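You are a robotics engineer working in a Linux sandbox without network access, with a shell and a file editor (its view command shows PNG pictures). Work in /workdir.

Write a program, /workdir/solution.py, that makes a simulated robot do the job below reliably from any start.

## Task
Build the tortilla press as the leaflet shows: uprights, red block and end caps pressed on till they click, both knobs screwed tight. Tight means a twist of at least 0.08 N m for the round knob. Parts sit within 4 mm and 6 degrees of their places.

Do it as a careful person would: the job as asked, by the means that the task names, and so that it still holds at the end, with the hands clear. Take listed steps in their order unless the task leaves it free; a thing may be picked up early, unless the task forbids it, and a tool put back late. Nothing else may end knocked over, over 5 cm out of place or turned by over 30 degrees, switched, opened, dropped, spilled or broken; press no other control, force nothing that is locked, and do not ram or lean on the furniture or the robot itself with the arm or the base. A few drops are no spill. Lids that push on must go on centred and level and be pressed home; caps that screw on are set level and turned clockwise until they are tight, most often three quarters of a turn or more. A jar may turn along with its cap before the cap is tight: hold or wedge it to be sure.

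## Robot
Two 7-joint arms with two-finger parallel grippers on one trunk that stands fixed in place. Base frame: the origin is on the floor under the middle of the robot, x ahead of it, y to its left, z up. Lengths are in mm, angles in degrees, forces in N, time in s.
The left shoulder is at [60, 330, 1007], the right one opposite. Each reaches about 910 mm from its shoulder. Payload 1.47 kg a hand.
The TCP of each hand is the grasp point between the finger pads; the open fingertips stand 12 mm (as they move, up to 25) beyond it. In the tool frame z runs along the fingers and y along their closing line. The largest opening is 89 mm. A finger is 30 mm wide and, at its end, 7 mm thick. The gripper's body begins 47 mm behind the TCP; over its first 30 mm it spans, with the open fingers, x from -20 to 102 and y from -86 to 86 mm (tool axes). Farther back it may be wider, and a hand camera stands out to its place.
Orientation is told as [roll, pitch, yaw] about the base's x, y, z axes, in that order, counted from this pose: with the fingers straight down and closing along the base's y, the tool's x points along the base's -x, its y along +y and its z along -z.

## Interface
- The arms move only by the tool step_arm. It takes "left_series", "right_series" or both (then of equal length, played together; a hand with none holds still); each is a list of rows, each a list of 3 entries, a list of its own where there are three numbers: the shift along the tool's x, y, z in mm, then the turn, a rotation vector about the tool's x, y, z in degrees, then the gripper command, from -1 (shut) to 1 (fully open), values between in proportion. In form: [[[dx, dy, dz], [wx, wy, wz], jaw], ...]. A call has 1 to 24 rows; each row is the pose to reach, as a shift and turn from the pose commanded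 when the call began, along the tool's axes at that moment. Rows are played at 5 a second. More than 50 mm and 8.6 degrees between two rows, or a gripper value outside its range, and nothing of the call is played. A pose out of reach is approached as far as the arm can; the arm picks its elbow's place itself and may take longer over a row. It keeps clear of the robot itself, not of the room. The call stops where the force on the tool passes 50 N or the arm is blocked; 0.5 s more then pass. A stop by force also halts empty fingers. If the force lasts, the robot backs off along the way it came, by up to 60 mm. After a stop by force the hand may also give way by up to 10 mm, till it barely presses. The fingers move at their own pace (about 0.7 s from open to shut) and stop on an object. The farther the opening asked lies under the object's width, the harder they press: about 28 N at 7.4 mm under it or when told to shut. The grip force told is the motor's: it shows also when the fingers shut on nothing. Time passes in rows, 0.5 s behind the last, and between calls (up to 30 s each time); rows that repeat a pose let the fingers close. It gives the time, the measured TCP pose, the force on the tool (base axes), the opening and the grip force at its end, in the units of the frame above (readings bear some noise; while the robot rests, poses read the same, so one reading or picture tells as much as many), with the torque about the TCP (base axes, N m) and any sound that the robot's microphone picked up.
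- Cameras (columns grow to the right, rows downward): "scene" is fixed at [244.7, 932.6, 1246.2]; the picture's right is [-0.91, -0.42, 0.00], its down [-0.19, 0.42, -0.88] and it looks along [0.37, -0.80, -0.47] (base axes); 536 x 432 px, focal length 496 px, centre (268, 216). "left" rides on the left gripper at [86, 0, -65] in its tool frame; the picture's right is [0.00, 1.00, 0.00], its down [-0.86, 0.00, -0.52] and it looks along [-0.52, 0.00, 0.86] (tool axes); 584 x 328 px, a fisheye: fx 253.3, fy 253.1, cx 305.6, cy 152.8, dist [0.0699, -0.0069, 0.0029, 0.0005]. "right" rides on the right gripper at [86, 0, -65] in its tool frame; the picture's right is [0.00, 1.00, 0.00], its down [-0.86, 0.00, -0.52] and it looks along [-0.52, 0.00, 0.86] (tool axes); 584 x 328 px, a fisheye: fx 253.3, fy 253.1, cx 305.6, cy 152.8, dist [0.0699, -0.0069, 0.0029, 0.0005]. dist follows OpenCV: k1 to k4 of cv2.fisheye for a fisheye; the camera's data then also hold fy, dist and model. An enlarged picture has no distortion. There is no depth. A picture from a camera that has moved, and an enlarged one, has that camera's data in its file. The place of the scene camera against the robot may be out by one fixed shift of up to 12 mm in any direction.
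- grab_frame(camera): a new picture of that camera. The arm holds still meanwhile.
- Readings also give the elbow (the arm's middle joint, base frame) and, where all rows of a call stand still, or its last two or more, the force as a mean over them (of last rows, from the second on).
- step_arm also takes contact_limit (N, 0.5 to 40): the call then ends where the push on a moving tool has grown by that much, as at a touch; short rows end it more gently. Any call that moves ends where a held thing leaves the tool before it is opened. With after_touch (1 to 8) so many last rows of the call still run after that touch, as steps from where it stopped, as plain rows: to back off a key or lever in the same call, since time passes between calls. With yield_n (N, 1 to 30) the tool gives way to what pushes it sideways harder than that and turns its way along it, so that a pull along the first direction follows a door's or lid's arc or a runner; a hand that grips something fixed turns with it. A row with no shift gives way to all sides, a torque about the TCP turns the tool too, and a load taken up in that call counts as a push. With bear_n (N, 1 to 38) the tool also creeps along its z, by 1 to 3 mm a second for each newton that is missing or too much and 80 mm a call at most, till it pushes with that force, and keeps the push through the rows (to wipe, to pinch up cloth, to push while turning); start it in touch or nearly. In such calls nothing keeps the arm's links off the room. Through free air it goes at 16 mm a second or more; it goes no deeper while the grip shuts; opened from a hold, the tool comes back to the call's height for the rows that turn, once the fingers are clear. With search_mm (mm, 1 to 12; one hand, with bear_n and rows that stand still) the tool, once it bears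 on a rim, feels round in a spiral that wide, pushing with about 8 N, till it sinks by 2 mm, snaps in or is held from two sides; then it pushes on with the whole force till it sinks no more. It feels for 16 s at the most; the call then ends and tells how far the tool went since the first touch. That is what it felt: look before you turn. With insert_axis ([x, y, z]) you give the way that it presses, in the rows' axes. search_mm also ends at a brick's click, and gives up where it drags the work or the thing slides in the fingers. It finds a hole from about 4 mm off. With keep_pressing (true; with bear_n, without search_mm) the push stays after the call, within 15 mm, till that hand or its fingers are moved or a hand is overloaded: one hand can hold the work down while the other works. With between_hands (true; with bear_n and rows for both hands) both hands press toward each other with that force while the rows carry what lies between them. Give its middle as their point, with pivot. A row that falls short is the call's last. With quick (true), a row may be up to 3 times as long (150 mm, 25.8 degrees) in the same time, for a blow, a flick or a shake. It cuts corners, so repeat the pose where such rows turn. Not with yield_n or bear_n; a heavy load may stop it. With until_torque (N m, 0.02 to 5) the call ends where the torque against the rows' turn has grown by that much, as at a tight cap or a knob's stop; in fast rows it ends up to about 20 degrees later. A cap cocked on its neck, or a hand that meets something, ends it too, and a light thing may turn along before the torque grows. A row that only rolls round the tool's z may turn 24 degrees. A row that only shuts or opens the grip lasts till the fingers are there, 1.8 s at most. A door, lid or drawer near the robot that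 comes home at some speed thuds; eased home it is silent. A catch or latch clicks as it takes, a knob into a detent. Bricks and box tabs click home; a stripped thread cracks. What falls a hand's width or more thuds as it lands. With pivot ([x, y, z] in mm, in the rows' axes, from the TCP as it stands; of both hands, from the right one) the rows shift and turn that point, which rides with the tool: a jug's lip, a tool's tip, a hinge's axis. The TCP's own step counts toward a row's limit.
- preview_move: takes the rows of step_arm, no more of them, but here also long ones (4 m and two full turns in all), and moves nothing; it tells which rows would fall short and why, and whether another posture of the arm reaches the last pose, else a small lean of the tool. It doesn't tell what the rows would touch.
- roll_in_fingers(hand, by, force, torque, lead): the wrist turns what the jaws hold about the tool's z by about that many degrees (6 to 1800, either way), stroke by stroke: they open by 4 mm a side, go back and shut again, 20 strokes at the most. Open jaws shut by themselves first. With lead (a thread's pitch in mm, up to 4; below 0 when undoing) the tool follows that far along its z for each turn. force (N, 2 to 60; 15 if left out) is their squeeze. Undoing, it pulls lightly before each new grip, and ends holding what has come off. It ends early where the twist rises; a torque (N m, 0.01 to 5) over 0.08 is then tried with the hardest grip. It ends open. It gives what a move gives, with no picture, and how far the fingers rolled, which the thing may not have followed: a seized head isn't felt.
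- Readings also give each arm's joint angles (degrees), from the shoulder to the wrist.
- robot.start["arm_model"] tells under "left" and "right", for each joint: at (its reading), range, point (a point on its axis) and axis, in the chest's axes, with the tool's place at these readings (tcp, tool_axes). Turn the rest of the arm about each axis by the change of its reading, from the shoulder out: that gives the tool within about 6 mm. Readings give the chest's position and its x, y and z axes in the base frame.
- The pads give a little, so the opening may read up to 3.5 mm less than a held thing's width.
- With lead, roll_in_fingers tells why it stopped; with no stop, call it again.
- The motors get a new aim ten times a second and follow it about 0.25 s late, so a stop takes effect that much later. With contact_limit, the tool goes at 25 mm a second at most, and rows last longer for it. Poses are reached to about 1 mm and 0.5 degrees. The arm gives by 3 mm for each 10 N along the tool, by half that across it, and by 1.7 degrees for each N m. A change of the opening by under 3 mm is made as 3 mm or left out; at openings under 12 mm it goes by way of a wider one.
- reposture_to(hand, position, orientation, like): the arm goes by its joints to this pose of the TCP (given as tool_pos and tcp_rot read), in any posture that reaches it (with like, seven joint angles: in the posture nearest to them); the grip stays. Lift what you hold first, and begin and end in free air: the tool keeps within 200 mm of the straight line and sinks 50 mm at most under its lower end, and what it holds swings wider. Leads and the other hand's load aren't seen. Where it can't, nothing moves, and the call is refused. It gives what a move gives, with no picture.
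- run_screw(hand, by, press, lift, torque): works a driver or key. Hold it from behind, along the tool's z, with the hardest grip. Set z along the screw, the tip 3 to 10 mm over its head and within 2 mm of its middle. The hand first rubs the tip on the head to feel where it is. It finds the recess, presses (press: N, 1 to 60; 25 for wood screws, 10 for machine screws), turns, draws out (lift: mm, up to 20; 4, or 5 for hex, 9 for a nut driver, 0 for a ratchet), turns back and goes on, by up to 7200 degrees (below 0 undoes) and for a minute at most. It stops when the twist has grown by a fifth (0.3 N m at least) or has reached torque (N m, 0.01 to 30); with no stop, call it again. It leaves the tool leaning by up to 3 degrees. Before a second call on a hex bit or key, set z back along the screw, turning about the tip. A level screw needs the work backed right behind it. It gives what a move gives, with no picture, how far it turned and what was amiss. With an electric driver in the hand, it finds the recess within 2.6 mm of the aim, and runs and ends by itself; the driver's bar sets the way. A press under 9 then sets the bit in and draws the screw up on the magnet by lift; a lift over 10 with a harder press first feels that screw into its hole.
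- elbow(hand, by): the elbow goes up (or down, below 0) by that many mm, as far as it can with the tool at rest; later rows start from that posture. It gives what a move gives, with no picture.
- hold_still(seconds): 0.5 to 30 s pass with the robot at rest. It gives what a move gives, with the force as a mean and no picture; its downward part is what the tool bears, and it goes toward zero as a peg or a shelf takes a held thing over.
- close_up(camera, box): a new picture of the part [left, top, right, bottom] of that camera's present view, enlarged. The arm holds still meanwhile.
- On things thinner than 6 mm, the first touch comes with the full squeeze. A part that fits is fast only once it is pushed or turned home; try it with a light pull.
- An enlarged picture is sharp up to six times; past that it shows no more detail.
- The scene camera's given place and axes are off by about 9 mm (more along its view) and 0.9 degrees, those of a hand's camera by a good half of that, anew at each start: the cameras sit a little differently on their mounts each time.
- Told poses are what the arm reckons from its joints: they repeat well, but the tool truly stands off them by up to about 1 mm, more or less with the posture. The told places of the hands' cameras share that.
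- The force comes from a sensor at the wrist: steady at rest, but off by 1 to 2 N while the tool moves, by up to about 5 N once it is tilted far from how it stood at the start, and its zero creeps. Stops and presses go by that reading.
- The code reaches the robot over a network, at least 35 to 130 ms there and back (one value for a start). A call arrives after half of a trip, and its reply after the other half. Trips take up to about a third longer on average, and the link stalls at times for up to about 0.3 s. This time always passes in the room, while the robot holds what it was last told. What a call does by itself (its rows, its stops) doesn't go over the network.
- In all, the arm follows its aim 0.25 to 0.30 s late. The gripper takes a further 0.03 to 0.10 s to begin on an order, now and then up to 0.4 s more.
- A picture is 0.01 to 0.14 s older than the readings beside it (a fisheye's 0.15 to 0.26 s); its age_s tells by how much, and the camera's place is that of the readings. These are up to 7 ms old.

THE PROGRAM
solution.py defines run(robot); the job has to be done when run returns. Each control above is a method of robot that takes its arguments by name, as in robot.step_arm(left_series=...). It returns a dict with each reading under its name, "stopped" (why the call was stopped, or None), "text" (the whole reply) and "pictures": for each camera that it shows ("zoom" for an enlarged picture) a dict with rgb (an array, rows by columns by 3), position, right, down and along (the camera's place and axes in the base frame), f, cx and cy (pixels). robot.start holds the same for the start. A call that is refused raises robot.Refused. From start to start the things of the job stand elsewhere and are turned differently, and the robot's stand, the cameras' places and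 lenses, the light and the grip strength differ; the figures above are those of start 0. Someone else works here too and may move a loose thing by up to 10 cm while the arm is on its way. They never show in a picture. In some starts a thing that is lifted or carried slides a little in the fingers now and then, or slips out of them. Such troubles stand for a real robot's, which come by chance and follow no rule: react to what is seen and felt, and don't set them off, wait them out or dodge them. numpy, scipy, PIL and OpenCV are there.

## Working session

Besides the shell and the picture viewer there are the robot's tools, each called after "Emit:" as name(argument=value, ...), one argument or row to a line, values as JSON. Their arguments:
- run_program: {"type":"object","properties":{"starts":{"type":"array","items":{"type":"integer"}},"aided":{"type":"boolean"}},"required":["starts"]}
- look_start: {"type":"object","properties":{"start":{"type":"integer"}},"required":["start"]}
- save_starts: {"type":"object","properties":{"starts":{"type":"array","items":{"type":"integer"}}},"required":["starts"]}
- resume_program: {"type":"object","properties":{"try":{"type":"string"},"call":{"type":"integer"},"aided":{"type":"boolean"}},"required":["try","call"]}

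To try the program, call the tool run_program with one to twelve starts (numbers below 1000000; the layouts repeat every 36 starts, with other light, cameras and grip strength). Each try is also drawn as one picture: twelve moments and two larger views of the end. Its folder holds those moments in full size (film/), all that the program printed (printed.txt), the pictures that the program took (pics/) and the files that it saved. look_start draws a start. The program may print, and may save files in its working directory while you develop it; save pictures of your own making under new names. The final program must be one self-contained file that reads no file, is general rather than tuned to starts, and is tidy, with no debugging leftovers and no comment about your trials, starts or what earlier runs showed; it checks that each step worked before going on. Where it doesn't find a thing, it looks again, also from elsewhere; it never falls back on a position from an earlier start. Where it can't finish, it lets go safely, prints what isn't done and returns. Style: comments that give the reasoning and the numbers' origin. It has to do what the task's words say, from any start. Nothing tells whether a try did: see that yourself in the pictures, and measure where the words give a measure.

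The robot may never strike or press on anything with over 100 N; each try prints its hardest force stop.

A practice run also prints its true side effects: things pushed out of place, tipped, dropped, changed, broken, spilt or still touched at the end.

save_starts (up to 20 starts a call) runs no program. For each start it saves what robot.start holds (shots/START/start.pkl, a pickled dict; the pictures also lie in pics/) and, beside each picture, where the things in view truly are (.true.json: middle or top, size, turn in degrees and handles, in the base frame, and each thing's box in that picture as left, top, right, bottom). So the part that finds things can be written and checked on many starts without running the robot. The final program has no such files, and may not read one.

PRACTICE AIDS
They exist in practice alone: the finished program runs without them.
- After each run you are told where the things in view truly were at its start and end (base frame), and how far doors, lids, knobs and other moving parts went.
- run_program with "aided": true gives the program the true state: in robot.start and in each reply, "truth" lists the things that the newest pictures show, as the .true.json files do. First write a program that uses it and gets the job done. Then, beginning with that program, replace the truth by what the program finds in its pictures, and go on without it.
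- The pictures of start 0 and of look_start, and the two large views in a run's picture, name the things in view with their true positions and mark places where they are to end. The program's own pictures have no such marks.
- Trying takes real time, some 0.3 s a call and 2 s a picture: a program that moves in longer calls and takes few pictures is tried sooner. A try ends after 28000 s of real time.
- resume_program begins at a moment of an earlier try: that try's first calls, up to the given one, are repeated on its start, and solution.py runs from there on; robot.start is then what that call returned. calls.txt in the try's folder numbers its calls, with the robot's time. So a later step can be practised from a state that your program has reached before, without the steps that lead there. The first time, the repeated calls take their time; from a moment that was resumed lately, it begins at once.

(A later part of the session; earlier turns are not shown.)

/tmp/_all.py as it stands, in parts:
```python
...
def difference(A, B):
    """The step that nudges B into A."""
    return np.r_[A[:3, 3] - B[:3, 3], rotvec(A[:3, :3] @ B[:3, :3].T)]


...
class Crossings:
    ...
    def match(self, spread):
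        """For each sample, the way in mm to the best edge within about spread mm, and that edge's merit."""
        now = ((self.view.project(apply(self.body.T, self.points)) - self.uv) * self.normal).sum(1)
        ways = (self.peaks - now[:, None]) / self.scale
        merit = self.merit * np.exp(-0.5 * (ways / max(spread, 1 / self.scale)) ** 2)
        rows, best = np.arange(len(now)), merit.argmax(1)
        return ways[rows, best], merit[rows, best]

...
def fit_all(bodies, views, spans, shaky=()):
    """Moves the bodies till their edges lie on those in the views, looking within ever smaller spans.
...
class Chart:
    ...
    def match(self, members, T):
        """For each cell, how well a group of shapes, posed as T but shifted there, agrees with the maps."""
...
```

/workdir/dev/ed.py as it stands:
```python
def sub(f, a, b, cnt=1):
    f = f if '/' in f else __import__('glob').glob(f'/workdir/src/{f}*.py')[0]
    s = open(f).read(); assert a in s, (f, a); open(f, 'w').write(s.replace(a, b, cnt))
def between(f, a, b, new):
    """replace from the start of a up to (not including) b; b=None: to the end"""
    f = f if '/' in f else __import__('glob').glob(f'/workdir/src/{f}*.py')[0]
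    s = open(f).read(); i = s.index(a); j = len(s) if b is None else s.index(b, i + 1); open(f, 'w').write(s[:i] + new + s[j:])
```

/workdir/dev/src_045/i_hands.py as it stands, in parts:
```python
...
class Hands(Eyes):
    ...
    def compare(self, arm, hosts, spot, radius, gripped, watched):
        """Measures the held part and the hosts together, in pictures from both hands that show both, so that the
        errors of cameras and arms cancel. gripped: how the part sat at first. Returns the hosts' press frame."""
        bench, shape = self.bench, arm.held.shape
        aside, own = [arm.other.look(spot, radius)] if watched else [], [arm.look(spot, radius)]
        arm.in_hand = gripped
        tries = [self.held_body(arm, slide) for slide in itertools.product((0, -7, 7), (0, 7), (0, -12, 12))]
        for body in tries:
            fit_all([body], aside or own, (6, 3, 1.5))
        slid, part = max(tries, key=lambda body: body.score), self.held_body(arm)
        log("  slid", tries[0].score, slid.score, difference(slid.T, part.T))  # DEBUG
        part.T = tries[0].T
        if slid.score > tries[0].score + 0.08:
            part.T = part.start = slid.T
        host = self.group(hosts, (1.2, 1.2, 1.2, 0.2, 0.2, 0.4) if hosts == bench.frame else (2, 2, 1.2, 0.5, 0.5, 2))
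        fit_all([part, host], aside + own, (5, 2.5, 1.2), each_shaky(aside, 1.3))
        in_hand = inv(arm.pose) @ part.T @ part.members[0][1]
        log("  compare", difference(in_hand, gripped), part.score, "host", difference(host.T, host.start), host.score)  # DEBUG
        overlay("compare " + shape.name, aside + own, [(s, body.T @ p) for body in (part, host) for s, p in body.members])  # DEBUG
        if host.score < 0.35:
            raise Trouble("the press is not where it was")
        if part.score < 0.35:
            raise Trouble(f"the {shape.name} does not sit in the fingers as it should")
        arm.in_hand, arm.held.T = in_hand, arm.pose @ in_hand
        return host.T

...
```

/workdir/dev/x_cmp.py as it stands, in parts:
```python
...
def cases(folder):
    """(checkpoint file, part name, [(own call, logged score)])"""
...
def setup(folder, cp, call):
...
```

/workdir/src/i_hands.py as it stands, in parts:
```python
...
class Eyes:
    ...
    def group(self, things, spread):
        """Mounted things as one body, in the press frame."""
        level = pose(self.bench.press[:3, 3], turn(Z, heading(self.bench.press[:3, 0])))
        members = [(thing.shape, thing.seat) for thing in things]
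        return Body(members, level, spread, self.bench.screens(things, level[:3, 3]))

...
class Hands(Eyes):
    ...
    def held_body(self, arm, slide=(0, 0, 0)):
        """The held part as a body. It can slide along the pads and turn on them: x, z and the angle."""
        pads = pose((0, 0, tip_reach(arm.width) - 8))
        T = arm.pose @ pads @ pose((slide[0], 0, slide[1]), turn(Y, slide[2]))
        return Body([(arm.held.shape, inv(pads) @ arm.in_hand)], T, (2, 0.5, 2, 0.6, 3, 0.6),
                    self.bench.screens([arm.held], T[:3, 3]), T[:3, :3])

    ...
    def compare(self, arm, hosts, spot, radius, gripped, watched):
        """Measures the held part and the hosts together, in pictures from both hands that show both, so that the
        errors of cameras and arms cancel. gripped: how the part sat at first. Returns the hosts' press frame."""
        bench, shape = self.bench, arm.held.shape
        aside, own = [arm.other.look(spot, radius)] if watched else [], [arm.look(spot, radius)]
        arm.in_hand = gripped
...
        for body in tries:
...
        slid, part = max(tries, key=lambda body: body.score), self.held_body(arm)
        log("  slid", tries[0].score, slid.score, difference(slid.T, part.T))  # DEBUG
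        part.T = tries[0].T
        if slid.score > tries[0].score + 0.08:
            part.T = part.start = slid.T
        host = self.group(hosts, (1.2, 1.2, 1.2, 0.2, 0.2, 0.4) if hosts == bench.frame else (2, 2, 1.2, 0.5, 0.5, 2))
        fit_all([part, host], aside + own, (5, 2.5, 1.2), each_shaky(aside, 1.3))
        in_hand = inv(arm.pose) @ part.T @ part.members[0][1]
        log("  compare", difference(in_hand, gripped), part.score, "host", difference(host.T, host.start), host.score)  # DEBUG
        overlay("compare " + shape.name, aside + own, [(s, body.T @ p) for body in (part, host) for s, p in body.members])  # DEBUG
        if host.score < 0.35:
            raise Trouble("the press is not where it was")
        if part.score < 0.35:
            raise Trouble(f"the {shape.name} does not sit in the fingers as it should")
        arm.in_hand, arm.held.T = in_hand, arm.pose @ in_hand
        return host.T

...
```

```bash
cd /workdir && python3 - <<'E'
exec(open('dev/ed.py').read())
sub('i','''        tries = [self.held_body(arm, slide) for slide in itertools.product((0, -7, 7), (0, 7), (0, -12, 12))]
        for body in tries:
            fit_all([body], aside or own, (6, 3, 1.5))
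''','''        # A fit reaches about 4 mm, so it is begun from all the slides that the 30 mm wide pads allow.
        slides = itertools.product((0, -10, 10), (0, -6, 6, -12, 12), (0, -9, 9, -18, 18))
        tries = [self.held_body(arm, slide) for slide in slides]
        for body in tries:
            fit_all([body], aside + own, (6, 3, 1.5))
''')
E
cat > dev/x_cmp3.py <<'E'
__name__='x'
exec(open('/workdir/dev/x_cmp.py').read())
def log(*a): pass
folders=sorted(glob.glob('/workdir/runs/04[45]_start*'))
for folder in folders[int(sys.argv[1])::2]:
    logged=[(np.array(m.group(1).split(),float),float(m.group(2))) for l in open(folder+'/log.txt') for m in [re.match(r'  compare \[(.*?)\] ([\d.]+) host',l)] if m]
    ovs=sorted((int(os.path.basename(f).split('_')[1]) for f in glob.glob(folder+'/ov_*_compare_*.jpg')))
    old=dict(zip(ovs,logged))
    for cp,name,cs in cases(folder):
        if not cs: continue
        call=cs[min(1,len(cs)-1)][0]
        try: b,arm,hosts,watched=setup(folder,cp,call)
        except Exception as e: print('skip',e); continue
        g=arm.in_hand; sc=[]
        def log(*a):
            if a[0]=='  compare': sc.append(a[2])
        try: b.compare(arm,hosts,arm.held.middle,60,g,watched)
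        except Trouble as t: print(folder[14:],name,call,t); continue
        d=difference(arm.in_hand,g)
        print(folder[14:],name,call,int(watched),'%.2f %.2f'%(old[call][1],sc[0]),'%.1f %.1f'%(np.linalg.norm((d-old[call][0])[:3]),np.linalg.norm((d-old[call][0])[3:])),np.round(old[call][0],1).tolist(),np.round(d,1).tolist(),flush=True)
E
(timeout 560 python3 dev/x_cmp3.py 0 > /tmp/c0.txt 2>&1 & timeout 560 python3 dev/x_cmp3.py 1 > /tmp/c1.txt 2>&1; wait); cat /tmp/c0.txt /tmp/c1.txt | wc -l; cat /tmp/c0.txt /tmp/c1.txt | awk '$7>0.7 || $8>1.0 || $5-$6>0.03 || NF<12' | cut -c1-170
```

```text
204
044_start130 cheek 301 1 0.90 0.89 0.8 0.1 [-0.1, 0.4, -3.3, -0.2, -0.6, -0.4] [0.2, 0.5, -4.0, -0.2, -0.7, -0.5]
044_start130 post 436 1 0.78 0.92 0.9 0.3 [-0.5, -0.6, 0.3, -0.2, -0.1, -0.8] [-1.2, -0.5, -0.3, -0.3, -0.3, -0.7]
044_start130 post 523 1 0.90 0.89 3.9 0.5 [1.0, -0.2, 0.0, -0.9, -0.6, 0.2] [-2.4, 0.6, 1.7, -1.0, -0.8, -0.3]
044_start130 plate 585 1 0.64 0.67 3.5 1.7 [2.4, -0.3, 1.6, 0.8, 1.2, 0.4] [-0.7, 0.5, 0.2, -0.3, -0.0, 0.2]
044_start130 block 742 1 0.88 0.88 1.0 0.6 [0.0, 0.3, -0.3, 0.8, 0.3, -0.2] [-0.6, 1.0, -0.7, 0.7, -0.3, -0.0]
044_start130 lever 812 1 0.85 0.84 1.1 0.1 [-0.4, -0.3, -0.2, 0.3, -0.3, -0.1] [-0.9, -0.4, 0.7, 0.3, -0.3, -0.1]
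044_start130 short_pin 858 1 0.75 0.75 1.1 0.1 [-1.4, -0.1, -0.4, 0.2, -0.2, -0.7] [-2.1, -0.0, 0.4, 0.2, -0.3, -0.7]
044_start130 cap 898 1 0.87 0.87 0.8 0.1 [1.0, -0.2, -0.9, -0.1, -1.0, -0.1] [0.5, -0.2, -0.2, -0.0, -1.0, -0.2]
044_start130 cap 970 1 0.94 0.94 1.1 0.1 [0.0, -0.1, 0.1, 0.1, -1.5, 0.1] [-1.0, -0.1, 0.6, 0.1, -1.6, 0.1]
044_start130 knob 1053 1 0.82 0.81 1.1 0.2 [-2.7, 0.6, 2.3, -0.4, -1.0, 0.0] [-3.8, 0.6, 2.0, -0.4, -1.2, -0.0]
044_start130 knob 1211 1 0.91 0.91 1.5 0.2 [-1.4, 0.0, 0.3, -0.1, -0.3, 0.0] [-2.8, 0.4, -0.1, -0.1, -0.1, -0.0]
044_start39 post 543 1 0.92 0.92 1.0 0.1 [-1.9, -0.2, -0.5, 0.8, -0.4, 0.4] [-1.3, -0.2, 0.3, 0.8, -0.4, 0.3]
044_start39 long_pin 707 1 0.71 0.71 1.3 0.3 [-1.3, -0.5, -0.3, 0.0, -0.3, 0.9] [-1.7, 0.1, 0.8, -0.1, -0.5, 0.7]
044_start39 lever 943 1 0.80 0.79 1.2 0.2 [-2.9, -0.2, 0.8, -0.5, 0.3, 0.2] [-3.2, 0.1, 2.0, -0.4, 0.2, 0.0]
044_start39 short_pin 997 1 0.67 0.72 0.9 1.8 [-0.3, 0.2, 1.2, -0.3, 1.6, 0.2] [-0.6, 0.5, 0.4, 0.2, -0.1, 0.2]
044_start39 cap 1074 1 0.86 0.87 1.3 0.2 [-0.3, 0.0, 1.0, -0.1, 0.3, 0.0] [-1.2, -0.1, 2.0, 0.0, 0.1, 0.1]
044_start39 cap 1136 1 0.91 0.91 1.2 1.8 [-1.0, -0.1, 1.4, 0.0, 0.9, -0.1] [-1.9, 0.2, 2.1, 0.0, -0.9, -0.1]
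044_start39 knob 1216 1 0.88 0.87 0.8 0.1 [-0.6, -0.8, 0.4, 0.0, 0.3, 0.0] [-1.3, -0.5, 0.7, -0.0, 0.2, -0.0]
044_start39 knob 1379 1 0.86 0.86 1.1 0.1 [-1.3, -1.0, 0.5, -0.1, -0.2, 0.0] [-2.3, -0.5, 0.6, -0.0, -0.2, -0.0]
044_start48 post 457 1 0.93 0.89 9.1 0.3 [-2.6, -0.1, 1.6, 0.8, -2.3, 0.5] [3.2, -0.3, 8.6, 0.8, -2.6, 0.7]
044_start48 long_pin 670 1 0.72 0.72 1.4 0.4 [-0.7, 0.1, -0.3, 0.0, 0.0, -0.3] [-1.8, 0.0, 0.5, -0.0, -0.4, -0.4]
044_start48 block 714 1 0.96 0.96 1.1 0.3 [-0.2, 0.3, 0.5, 0.3, 0.0, 0.0] [-1.2, -0.1, 0.4, 0.3, -0.3, 0.0]
044_start48 lever 817 1 0.57 0.90 12.8 7.8 [-1.0, 1.3, 7.7, 0.9, 8.6, -0.5] [0.6, 0.0, -4.9, -0.9, 1.0, -0.2]
044_start48 short_pin 909 1 0.77 0.78 0.8 0.2 [-0.4, 0.0, -0.9, 0.2, 0.5, -0.1] [-1.1, -0.1, -0.4, 0.2, 0.7, -0.1]
044_start48 cap 951 1 0.91 0.89 0.7 1.1 [0.6, -0.1, -1.2, 0.1, 0.4, 0.1] [0.5, -0.1, -0.5, 0.3, -0.6, -0.0]
044_start48 cap 1027 1 0.90 0.90 0.5 2.2 [-0.9, -0.1, 1.1, -0.2, 0.9, 0.1] [-1.4, 0.0, 1.1, -0.1, -1.3, 0.1]
044_start48 knob 1103 1 0.89 0.89 1.1 0.1 [-0.9, 0.8, 1.0, -0.1, 0.0, 0.0] [-2.0, 0.6, 1.0, -0.1, -0.1, 0.0]
044_start48 knob 1252 1 0.85 0.85 0.8 0.2 [-1.4, 1.1, 0.8, -0.7, 0.0, -0.1] [-2.0, 0.7, 0.4, -0.7, -0.2, -0.1]
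044_start800732 cheek 479 1 0.68 0.91 6.7 0.5 [5.7, 0.1, 3.2, 0.4, -1.8, 0.2] [0.9, 0.2, -1.5, 0.5, -1.3, 0.1]
044_start800732 post 632 1 0.93 0.93 0.8 0.2 [-2.4, -0.2, 1.0, 0.7, 0.1, 0.6] [-1.8, 0.2, 1.3, 0.7, -0.1, 0.6]
044_start800732 plate 699 1 0.67 0.68 0.9 0.1 [-0.3, 0.5, 6.9, 0.2, -3.3, -0.3] [-0.5, -0.3, 6.8, 0.2, -3.3, -0.3]
044_start800732 long_pin 757 1 0.74 0.74 1.0 0.3 [0.0, -0.1, -1.4, 0.0, 0.5, 1.2] [-0.8, 0.0, -0.7, -0.0, 0.3, 1.0]
044_start800732 lever 866 1 0.75 0.80 2.4 0.7 [-3.3, -0.1, 0.2, -0.7, 0.5, 0.4] [-0.9, 0.3, 0.2, -0.8, 0.1, -0.1]
044_start800732 lever 895 1 0.86 0.86 0.9 0.2 [2.7, 0.1, -1.4, 1.0, 0.0, -0.4] [2.4, 0.3, -0.6, 1.0, -0.2, -0.5]
044_start800732 short_pin 942 1 0.76 0.76 1.0 0.1 [0.0, 0.3, -0.7, 0.0, -0.4, 0.2] [-0.5, 0.3, 0.2, -0.0, -0.5, 0.2]
044_start800732 cap 983 1 0.89 0.89 0.8 0.1 [0.7, 0.0, 0.8, 0.0, 0.0, 0.0] [0.4, 0.0, 1.6, -0.1, -0.0, -0.0]
044_start800732 cap 1057 1 0.93 0.93 1.4 0.4 [-2.2, -0.2, 4.1, 0.0, 3.0, 0.1] [-3.1, 0.5, 4.9, -0.2, 2.7, 0.1]
045_start166 cheek 315 1 0.90 0.90 0.8 0.2 [-0.6, 0.2, -0.8, -0.1, -0.3, -0.2] [-1.0, -0.3, -1.2, -0.1, -0.5, -0.1]
045_start166 cheek 372 1 0.89 0.89 1.0 0.2 [-0.5, 0.3, 0.5, -0.3, -0.2, -0.3] [-1.3, -0.3, 0.5, -0.2, -0.4, -0.3]
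045_start166 post 537 1 0.85 0.93 2.3 1.8 [1.2, -0.8, 0.5, -0.2, 0.9, 0.6] [-0.5, 0.6, -0.1, -1.1, -0.4, -0.2]
045_start166 plate 607 1 0.70 0.71 1.2 0.2 [0.4, 0.0, 0.4, -0.5, 0.0, 0.0] [-0.6, 0.4, 0.1, -0.6, -0.1, 0.1]
045_start166 block 729 1 0.92 0.90 0.9 0.7 [1.2, 0.3, -0.8, 0.3, 2.2, 0.4] [0.3, 0.2, -0.5, 0.3, 1.5, 0.5]
045_start166 short_pin 834 1 0.78 0.78 0.9 0.1 [-1.0, 0.4, -0.2, -0.1, 0.8, 0.2] [-1.6, 0.1, 0.4, -0.0, 0.8, 0.3]
045_start166 short_pin 876 1 0.71 0.71 1.2 0.1 [0.8, 0.0, -0.9, 0.1, -0.8, -0.1] [-0.1, -0.3, -0.1, 0.0, -0.9, -0.1]
045_start166 cap 916 1 0.90 0.89 0.7 1.9 [0.6, -0.3, -0.5, 0.0, 0.7, -0.1] [0.2, -0.3, 0.1, 0.1, -1.2, -0.0]
045_start166 cap 983 1 0.93 0.95 0.7 2.4 [-0.6, -0.4, -0.2, 0.0, 0.8, 0.4] [-1.1, -0.4, 0.2, -0.1, -1.6, 0.4]
045_start166 knob 1211 1 0.90 0.90 0.9 0.0 [-0.8, -0.4, 0.7, -0.2, -0.1, 0.0] [-1.5, -0.1, 0.3, -0.2, -0.1, 0.0]
045_start41 cheek 277 1 0.90 0.90 2.6 0.1 [-0.1, -0.7, 0.5, 0.9, -0.1, 0.2] [0.9, -0.7, -1.9, 0.9, -0.1, 0.2]
045_start41 cheek 362 1 0.89 0.88 2.7 0.2 [-1.1, 0.2, 0.4, -0.6, -0.1, -0.3] [-0.2, -0.4, -2.1, -0.4, -0.2, -0.3]
045_start41 post 548 1 0.95 0.96 2.7 0.1 [0.1, 0.0, 0.1, 0.6, -0.1, 0.4] [1.4, -0.4, -2.2, 0.7, -0.2, 0.3]
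045_start41 post 672 1 0.94 0.94 2.7 0.2 [-0.1, -0.2, 0.0, -0.9, 0.1, -0.8] [1.1, -0.5, -2.4, -0.8, -0.1, -0.9]
045_start41 plate 734 1 0.68 0.72 2.7 0.2 [0.4, -0.5, -0.2, 0.0, -0.8, -0.1] [1.4, -0.6, -2.7, -0.0, -1.0, 0.0]
045_start41 block 883 1 0.94 0.93 3.4 0.3 [-1.5, -0.2, 0.5, 0.5, 0.4, 0.0] [0.2, -0.7, -2.3, 0.4, 0.7, -0.0]
045_start41 lever 936 1 0.78 0.78 0.9 0.2 [-0.6, 0.0, -0.3, 0.8, 0.1, 0.0] [-1.5, -0.1, -0.1, 0.9, -0.1, -0.1]
045_start41 short_pin 1070 1 0.80 0.80 0.8 0.2 [-0.3, -0.2, -0.9, 0.1, -2.3, -0.1] [-1.0, 0.0, -0.6, 0.1, -2.4, -0.2]
045_start41 cap 1111 1 0.93 0.92 0.7 2.0 [0.4, 0.1, 1.8, 0.0, 1.5, -0.2] [-0.3, 0.2, 1.9, -0.2, -0.5, -0.4]
045_start41 cap 1189 1 0.93 0.93 1.0 0.1 [-1.2, 0.1, 0.9, 0.0, 0.7, -0.1] [-1.9, 0.1, 1.5, 0.0, 0.7, -0.1]
045_start41 knob 1273 1 0.75 0.75 2.8 0.5 [2.6, -0.7, -0.5, -1.4, 6.8, -0.2] [4.0, -0.4, -2.9, -1.0, 7.0, -0.2]
045_start41 knob 1309 1 0.80 0.89 10.1 19.5 [0.1, 0.3, 0.2, -0.5, -0.3, -0.1] [0.9, 0.4, -9.8, -0.2, -19.8, -0.1]
045_start41 knob 1481 1 0.91 0.92 2.9 0.1 [-1.3, -0.1, 1.2, -0.2, -0.2, 0.1] [-0.1, -0.4, -1.4, -0.2, -0.3, 0.1]
045_start59 cheek 327 1 0.93 0.93 1.0 0.2 [0.0, -0.5, -1.0, 0.3, 0.7, -0.4] [-0.5, 0.3, -1.2, 0.2, 0.6, -0.4]
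045_start59 cheek 427 1 0.87 0.87 1.1 0.2 [-1.1, -0.4, 0.3, -0.5, 0.2, -0.4] [-1.6, 0.5, -0.1, -0.7, 0.1, -0.3]
045_start59 post 652 1 0.85 0.85 1.5 0.2 [2.1, -0.5, 0.2, 0.3, 0.3, 1.4] [0.7, -0.8, 0.6, 0.3, 0.2, 1.3]
045_start59 plate 716 1 0.75 0.76 1.3 0.3 [-0.3, 1.2, 1.7, -0.6, -0.7, 0.0] [-1.4, 0.8, 1.1, -0.6, -1.0, 0.0]
045_start59 long_pin 767 1 0.79 0.78 1.7 0.8 [-0.8, -0.2, -0.9, 0.0, -0.3, 0.0] [-2.1, -0.0, 0.2, -0.0, -1.1, -0.2]
045_start59 block 829 1 0.96 0.96 1.5 0.3 [0.7, 0.7, 0.1, -0.9, 0.3, 0.1] [-0.8, 0.5, 0.0, -0.9, 0.0, 0.0]
045_start59 lever 891 1 0.87 0.87 1.0 0.0 [-0.9, -0.2, 2.8, 1.0, -2.7, 0.0] [-1.2, -0.2, 3.7, 1.0, -2.7, 0.0]
045_start59 short_pin 937 1 0.85 0.86 1.4 0.1 [0.0, 0.2, 0.1, -0.1, -4.0, 0.4] [-0.9, 0.1, 1.1, -0.1, -4.1, 0.4]
045_start59 cap 982 1 0.89 0.89 0.9 0.2 [1.0, -0.3, 0.5, 0.1, -0.4, 0.2] [0.5, -0.0, 1.2, 0.2, -0.5, 0.1]
045_start59 cap 1054 1 0.95 0.94 1.1 0.2 [-1.4, 0.1, 0.6, -0.1, 1.0, 0.1] [-2.0, -0.2, 1.5, -0.0, 0.9, 0.2]
045_start59 knob 1131 1 0.87 0.87 0.8 0.1 [-0.4, 1.0, 0.9, -0.4, 0.0, 0.0] [-1.0, 0.5, 1.0, -0.4, -0.1, -0.0]
045_start59 knob 1312 1 0.88 0.88 1.5 0.3 [-1.1, 1.2, 1.3, -0.5, 0.2, 0.0] [-2.4, 0.5, 1.2, -0.3, -0.1, 0.0]
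044_start166 cheek 298 1 0.90 0.90 1.0 0.2 [0.5, 0.3, -3.0, -0.2, -0.1, 0.1] [-0.4, -0.1, -3.3, -0.1, -0.3, 0.1]
044_start166 cheek 354 1 0.89 0.89 0.8 0.3 [-0.3, 0.2, 0.3, -0.4, -0.6, 0.0] [-1.0, -0.1, 0.2, -0.4, -0.9, 0.0]
044_start166 post 502 1 0.83 0.93 1.7 1.2 [1.3, -0.7, 0.2, 0.1, 0.8, 1.1] [-0.2, 0.1, -0.1, -0.5, 0.0, 0.3]
044_start166 plate 631 1 0.71 0.70 0.8 0.2 [0.0, 0.2, 0.5, -0.7, -0.4, -0.1] [-0.7, 0.5, 0.2, -0.6, -0.6, 0.0]
044_start166 long_pin 686 1 0.67 0.67 0.8 0.2 [0.4, 0.1, -1.3, 0.0, 0.6, -0.4] [-0.4, 0.2, -1.4, -0.0, 0.4, -0.4]
044_start166 lever 880 1 0.88 0.88 1.1 0.1 [-1.1, -0.2, -0.9, 0.4, 0.3, 0.1] [-1.5, -0.1, 0.1, 0.3, 0.2, 0.2]
044_start166 cap 1050 1 0.92 0.94 0.4 2.0 [-0.6, -0.4, 0.6, 0.1, 0.5, 0.4] [-0.9, -0.4, 0.5, -0.1, -1.5, 0.4]
044_start166 knob 1122 1 0.82 0.82 0.8 0.1 [-0.8, -0.2, 0.8, -0.4, 0.1, 0.0] [-1.3, -0.2, 1.4, -0.4, -0.0, 0.0]
044_start46 post 472 1 0.85 0.94 8.6 0.9 [3.3, 0.0, 7.3, 0.9, -0.2, 0.4] [-2.7, 0.5, 1.1, 0.4, -0.9, 0.2]
044_start46 plate 654 1 0.51 0.65 3.7 0.9 [2.5, -0.2, -2.2, 0.3, -0.5, 0.2] [-0.3, 0.6, 0.1, -0.5, -0.8, 0.4]
044_start46 block 790 1 0.93 0.93 1.1 0.1 [-0.2, 0.4, 8.3, -0.1, -1.0, 0.1] [-1.3, 0.3, 8.2, -0.1, -0.9, 0.1]
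044_start46 cap 1032 1 0.92 0.92 0.8 0.1 [-1.8, -0.3, 2.7, 0.0, 1.9, 0.2] [-2.6, -0.3, 2.8, -0.0, 2.0, 0.1]
044_start46 knob 1111 1 0.88 0.94 6.9 18.4 [-1.5, 0.5, 1.5, 0.1, 0.3, 0.0] [-2.2, 0.5, -5.4, -0.0, -18.1, -0.0]
044_start52 post 481 1 0.82 0.92 4.9 0.3 [3.7, 0.2, 4.7, 0.7, 0.5, 0.6] [7.9, 0.0, 2.3, 1.0, 0.5, 0.6]
044_start52 post 584 1 0.92 0.93 4.8 0.2 [-2.5, 0.0, -0.4, 0.6, -0.4, 0.5] [0.6, -0.0, -4.0, 0.8, -0.4, 0.6]
044_start52 plate 644 1 0.71 0.70 1.0 0.2 [1.7, 0.2, -0.1, 0.0, 0.2, -0.3] [1.1, -0.6, -0.2, 0.0, 0.1, -0.3]
044_start52 long_pin 696 1 0.79 0.78 3.6 0.3 [-2.1, -0.1, 2.8, 0.1, 4.3, 0.4] [-0.3, -0.1, -0.3, 0.0, 4.1, 0.4]
044_start52 lever 860 1 0.80 0.82 3.9 0.2 [-1.2, -0.2, -0.2, 1.3, 0.1, 0.0] [0.8, -0.2, -3.5, 1.3, -0.1, 0.1]
044_start52 short_pin 908 1 0.76 0.75 3.5 0.0 [0.2, 0.0, 0.0, 0.4, 0.0, -1.1] [1.8, -0.1, -3.1, 0.4, 0.0, -1.1]
044_start52 cap 949 1 0.90 0.89 4.1 0.3 [0.0, -0.1, 2.4, 0.3, 0.9, 0.3] [1.8, -0.2, -1.3, 0.0, 0.7, 0.3]
044_start52 cap 1026 1 0.95 0.96 4.9 2.5 [-2.4, 0.1, 2.3, 0.1, 1.7, 0.0] [-0.2, 0.2, -2.1, 0.1, -0.8, 0.0]
044_start87 cheek 358 1 0.85 0.84 1.6 0.1 [-5.4, 0.4, 2.7, -0.2, -8.0, -0.6] [-4.5, 0.9, 1.5, -0.3, -8.0, -0.5]
044_start87 plate 553 1 0.70 0.71 1.1 0.1 [-0.1, 0.0, 5.4, -0.3, -1.4, -0.2] [-0.9, 0.8, 5.3, -0.3, -1.5, -0.3]
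044_start87 short_pin 783 1 0.76 0.76 0.8 0.2 [-0.3, -0.1, -0.6, 0.1, -0.3, 0.2] [-1.1, 0.1, -0.8, 0.1, -0.5, 0.2]
044_start87 cap 983 1 0.91 0.92 1.2 2.7 [0.4, -0.2, 4.4, 0.0, 1.4, -0.1] [-0.7, 0.0, 4.8, 0.2, 4.1, 0.3]
044_start87 knob 1066 1 0.84 0.84 1.4 0.2 [0.6, 0.8, 0.5, -0.3, 0.3, -0.1] [-0.8, 0.8, 0.2, -0.3, 0.1, -0.1]
044_start87 knob 1121 1 0.91 0.91 1.5 0.1 [0.4, 0.0, -0.1, 0.3, -0.1, 0.1] [-1.0, -0.2, -0.5, 0.3, -0.2, 0.1]
045_start202 cheek 301 1 0.80 0.88 1.6 0.6 [1.2, 0.7, -0.9, -1.1, 1.5, -0.1] [-0.2, 0.7, -1.7, -0.9, 1.0, -0.3]
045_start202 plate 631 1 0.72 0.73 0.9 0.9 [-0.2, 0.4, 0.5, -0.4, 0.3, 0.0] [-0.7, 0.9, -0.1, -0.2, -0.6, 0.0]
045_start202 long_pin 683 1 0.67 0.67 1.7 0.7 [-1.4, 0.0, -0.1, 0.0, -0.3, -0.7] [0.3, 0.1, -0.4, -0.0, 0.4, -0.6]
045_start202 block 729 1 0.93 0.93 1.3 0.3 [1.8, 0.1, -1.3, 0.4, 2.4, 0.3] [0.6, 0.3, -1.2, 0.3, 2.1, 0.3]
045_start202 short_pin 834 1 0.72 0.73 0.9 0.0 [-1.7, 0.3, 0.2, 0.0, -0.2, -0.7] [-1.9, 0.4, 1.1, 0.0, -0.2, -0.7]
045_start202 cap 876 1 0.90 0.89 0.5 1.9 [1.2, -0.2, -0.6, -0.1, 0.0, -0.3] [0.8, -0.2, -0.4, 0.0, -1.9, -0.1]
045_start202 cap 950 1 0.89 0.88 0.8 2.1 [-0.7, -0.1, 3.4, -0.3, 1.4, -0.2] [-1.4, 0.0, 3.8, -0.2, -0.6, -0.0]
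045_start202 knob 1037 1 0.87 0.86 1.0 0.2 [-0.9, -0.4, 1.3, 0.3, 0.5, 0.1] [-1.7, -0.3, 1.8, 0.3, 0.3, 0.1]
045_start202 knob 1197 1 0.88 0.82 1.3 1.7 [-1.6, 1.2, 2.0, -0.1, 0.5, -0.1] [-2.6, 0.5, 1.5, -0.0, -1.2, -0.0]
045_start53 cheek 371 1 0.91 0.91 0.8 0.1 [-3.3, 0.3, 0.8, -0.5, -4.8, -0.5] [-2.9, 0.9, 0.4, -0.5, -4.9, -0.4]
045_start53 cheek 469 1 0.79 0.88 2.0 0.2 [0.0, 0.0, 1.2, -0.3, -0.6, 0.2] [-1.4, 0.8, 0.1, -0.3, -0.4, 0.1]
045_start53 post 696 1 0.92 0.92 1.2 0.2 [-2.2, 0.1, -0.3, 0.8, 0.0, 0.5] [-1.6, -0.1, 0.7, 0.7, -0.1, 0.4]
045_start53 plate 760 1 0.70 0.69 1.5 0.1 [3.4, 0.1, 0.4, 0.0, 0.6, 0.0] [2.0, 0.6, 0.2, -0.0, 0.5, -0.1]
045_start53 long_pin 843 1 0.47 0.81 12.2 0.5 [-2.4, -1.6, 14.7, 0.2, 9.8, 0.7] [-0.4, 0.1, 2.8, 0.1, 9.8, 0.2]
045_start53 long_pin 955 1 0.47 0.80 10.9 1.4 [-1.6, -1.0, 2.4, 0.3, -2.4, 0.8] [-11.4, -0.2, -2.1, -0.0, -3.3, -0.2]
045_start53 block 1006 the press is not where it was
045_start53 short_pin 1157 1 0.79 0.79 1.6 0.3 [-0.6, -0.4, -1.2, 0.2, -0.5, -0.1] [-1.8, -0.1, -0.2, 0.1, -0.8, -0.1]
045_start53 cap 1196 1 0.84 0.85 1.0 0.2 [1.4, -0.1, -0.4, -0.1, -0.9, -0.2] [0.6, 0.2, 0.2, -0.2, -1.1, -0.3]
045_start53 cap 1264 1 0.91 0.89 1.3 0.2 [-1.6, 1.1, 1.2, -0.5, -1.9, -0.2] [-2.6, 0.3, 1.2, -0.3, -1.9, -0.2]
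045_start75 cheek 467 1 0.91 0.84 2.1 0.5 [-1.5, -0.1, 0.4, 0.0, -0.6, -0.2] [0.2, 0.7, -0.6, -0.4, -0.4, 0.0]
045_start75 post 530 1 0.88 0.83 1.5 0.3 [-0.8, 0.4, -1.3, -0.1, -0.5, -0.2] [0.4, -0.2, -0.7, -0.1, -0.2, -0.3]
045_start75 plate 639 1 0.73 0.72 1.0 0.2 [0.7, 0.1, -0.1, -0.3, 0.5, -0.1] [-0.2, 0.6, -0.1, -0.3, 0.4, -0.2]
045_start75 block 762 1 0.92 0.92 0.8 0.1 [-1.0, 0.1, 0.3, -0.3, -1.1, 0.0] [-1.7, 0.4, 0.1, -0.3, -1.1, -0.1]
045_start75 lever 885 1 0.80 0.86 5.7 0.7 [-5.2, -0.6, 1.7, -0.2, -0.3, -0.2] [-0.2, 0.1, -0.9, -0.8, 0.1, -0.2]
045_start75 cap 1219 1 0.95 0.97 0.9 2.1 [-1.4, -0.7, 0.5, 0.0, 0.7, 0.3] [-1.8, -0.7, -0.3, 0.0, -1.4, 0.1]
045_start75 cap 1242 1 0.98 0.96 1.0 0.3 [0.3, -0.2, -0.2, -0.1, -1.9, -0.4] [-0.5, -0.4, -0.6, 0.0, -1.9, -0.1]
045_start75 cap 1270 1 0.98 0.98 1.3 0.3 [-0.5, -0.2, 1.0, -0.1, 2.3, 0.2] [-1.5, -0.3, 0.2, -0.2, 2.0, 0.2]
045_start75 knob 1348 1 0.87 0.87 1.1 0.2 [-1.5, 0.4, 1.4, -0.2, -0.1, 0.0] [-2.6, 0.6, 1.3, -0.2, -0.3, -0.0]
045_start75 knob 1513 1 0.88 0.88 1.0 0.1 [-1.8, 0.1, 1.4, -0.3, 0.5, 0.0] [-2.6, 0.7, 1.1, -0.3, 0.5, 0.0]
045_start88 cheek 378 1 0.92 0.92 0.9 0.2 [-1.4, 0.6, 0.5, 0.4, 0.1, 0.7] [-2.1, 0.1, 0.2, 0.5, -0.1, 0.7]
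045_start88 plate 690 1 0.68 0.71 1.8 0.2 [2.1, 0.6, 0.3, -0.4, 0.4, 0.1] [0.4, 0.6, -0.3, -0.4, 0.2, 0.0]
045_start88 long_pin 768 1 0.71 0.70 1.0 0.1 [-1.2, -0.3, -0.2, 0.0, -0.1, 1.1] [-1.5, -0.0, 0.7, -0.0, -0.1, 1.0]
045_start88 block 829 1 0.91 0.90 1.4 0.2 [-0.5, 0.5, 0.4, 0.2, 0.3, 0.3] [-1.8, 0.4, -0.1, 0.2, 0.1, 0.2]
045_start88 short_pin 999 1 0.79 0.79 1.0 0.1 [-0.5, 0.9, -0.3, -0.2, 0.0, 0.8] [-1.4, 0.7, 0.0, -0.2, -0.1, 0.7]
045_start88 cap 1111 1 0.90 0.88 1.1 3.3 [-1.7, 0.1, 1.3, -0.3, 1.8, 0.2] [-1.8, 0.1, 0.2, 0.0, -1.5, -0.2]
045_start88 knob 1194 1 0.87 0.87 1.3 0.3 [-1.4, 1.2, 2.0, -0.5, 0.0, 0.0] [-2.4, 0.6, 1.5, -0.4, -0.3, -0.0]
045_start88 knob 1342 1 0.86 0.86 0.9 0.2 [-1.3, 1.0, 0.9, -0.2, 0.6, -0.1] [-2.0, 0.5, 0.5, -0.2, 0.4, -0.0]
```

```bash
cd /workdir && awk '/taken knob/{n++} n==1' runs/044_start46/log.txt | head -16 | cut -c1-130; echo; awk '/taken knob/{n++} n==2' runs/045_start41/log.txt | head -16 | cut -c1-130; echo; awk '/taken post/{n++} n==1' runs/044_start48/log.txt | head -14 | cut -c1-130; python3 - <<'E'
from PIL import Image
fs=['runs/044_start46/ov_1111_compare_knob.jpg','runs/045_start41/ov_1309_compare_knob.jpg','runs/044_start48/ov_457_compare_post.jpg']
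ims=[Image.open(f) for f in fs]
o=Image.new('RGB',(876,438*3))
for k,i in enumerate(ims): o.paste(i,(0,438*k))
o.save('/tmp/a.png')
E
```

```text
== checkpoint 1099 taken knob t = 1668.40 MB 367 cpu 307 05:03
  watch 2.04 [461 -134.4 880][-180 30 -120] [2.9 1.1 2.9 2.8 2.9 2.9]
  slid 0.73 0.94 [0.6 0.1 2.4 0 -0.6 0]
  compare [-1.4 0.8 1.1 -0.1 0.4 -0.1] 0.83 host [-0.7 0.5 -1.2 0.1 0.3 0.3] 0.69
  slid 0.96 0.96 [0.8 0 2.5 0.1 -0.5 0]
  compare [-1.5 0.5 1.5 0.1 0.3 0] 0.88 host [-0.4 0.1 -1.3 0.3 0.1 -0.4] 0.67
   advance 9 [-0.1 0.2 9] [0.3 0.3 0.3] [0.3 0.3 0] False
   advance 6.50 [0.1 0 6.8] [0.1 -0.2 0.2] [0.1 0.3 0.2] False
   advance 3 [-0.5 -0.3 2.5] [0.1 -0.2 0.2] [0.7 0.4 -0.2] False
   advance -4 [-0.2 -0.8 1.1] [0.1 -0.2 0.2] [0 0.5 0.5] True
== checkpoint 1119 knob set t = 1699.60 MB 367 cpu 313 05:04
  stroke left 20 (20 20)
  knob 0.70 [0.5 -0.5 3 0 0 0]
   rolled 57.00 None [0.2 0.4 -0.5]
   rolled 114.00 None [0.8 0.4 -0.2]
   rolled 171.00 None [0.6 0 -0.5]

== checkpoint 1294 taken knob t = 2113.70 MB 367 cpu 448 06:30
  watch 2.14 [457.1 -172.8 882.1][-180 30 -120] [1.7 1 2.8 2.8 2.8 2.9]
  slid 0.92 0.92 [1.2 -0.5 2.5 -0.5 0.3 0]
  compare [0.5 0.3 -0.2 -0.6 0.5 -0.1] 0.78 host [-1 0.6 -1.5 0.1 -0.1 0] 0.72
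  slid 0.93 0.93 [1.3 -0.2 1.7 -0.1 -0.5 0]
  compare [0.1 0.3 0.2 -0.5 -0.3 -0.1] 0.80 host [-1 0.4 -1.3 0.5 0.1 -0.3] 0.65
   advance 9 [0.6 0.2 9.2] [-0.3 0.3 0.4] [0.1 -0.1 -0.1] False
   advance 6.50 [-0.2 0 6] [0.1 0 -0.1] [0.2 -0.1 0.1] False
   advance 3 [-0.2 0.1 6] [0.2 0 -0.1] [0.1 -0.1 0.4] True
   feel in {} None [-0.2 0.1 0 0 0.1 0] [-2.1 1.6 7.5]
   feel in {'search_mm': 3} stopped in row 2 (left hand): it sank and bears again, or is held from two sides; the commanded pose i
  watch 2.51 [454.5 -172.8 872.2][-180 30 -120] [2.9 0.7 2.9 2.9 2.9 2.9]
  slid 0.57 0.78 [1.9 -0.4 4.5 -2.2 -10.7 -0.4]
  compare [-0.6 0.4 -1.6 -0.1 -0.1 -0.1] 0.80 host [-3.3 -0.5 -1.3 0.6 -0.1 -0.3] 0.70
CHECK True [-0.2 0 7.3][-1.1 0.2 179.9] 29.50
== checkpoint 1325 knob set t = 2169.10 MB 367 cpu 457 06:32

== checkpoint 434 taken post t = 684.40 MB 370 cpu 159 04:37
unwind right [104.9 27.2 -71.4 138.5 49.5 -5.2 173.3] True
  swing after call 438 z 980.90 835.91 other 453.14 room -1.68
REFUSED reposture_to it found no way there; nothing moved
  watch 0.55 [619.8 4.6 863.4][180 30 75] [1.2 0.3 0.6 0.6 1.7 1.7]
  slid 0.64 0.94 [2.2 -0.2 2.9 -0.4 -2.6 -1.2]
  compare [-3 -0.1 2.2 0.7 -2.2 0.6] 0.95 host [-0.8 1.5 -2.1 0.1 0.2 0.3] 0.89
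  slid 0.44 0.90 [2.4 -0.2 2.9 -0.4 -2.5 -1.1]
  compare [-2.6 -0.1 1.6 0.8 -2.3 0.5] 0.93 host [-1 1.3 -1.9 0.1 0.1 0.2] 0.88
   advance 14.50 [-0.1 -0.1 14.2] [-0.2 -0.2 -0.2] [0.2 0.2 0.2] False
   advance 12.50 [-0.2 0 13.2] [-0.1 -0.1 0.4] [0.4 0.3 0] False
   advance 8 [-0.7 0.3 10] [-0.2 0 0.1] [-1.5 -0.4 5.1] False
   advance 0 [0.4 -0.6 -2.7] [0.1 0.2 0.1] [-0.4 -0.1 0.6] False
unwind right [21 5.6 0.4 135.2 -96.3 13.4 -67.9] False
```

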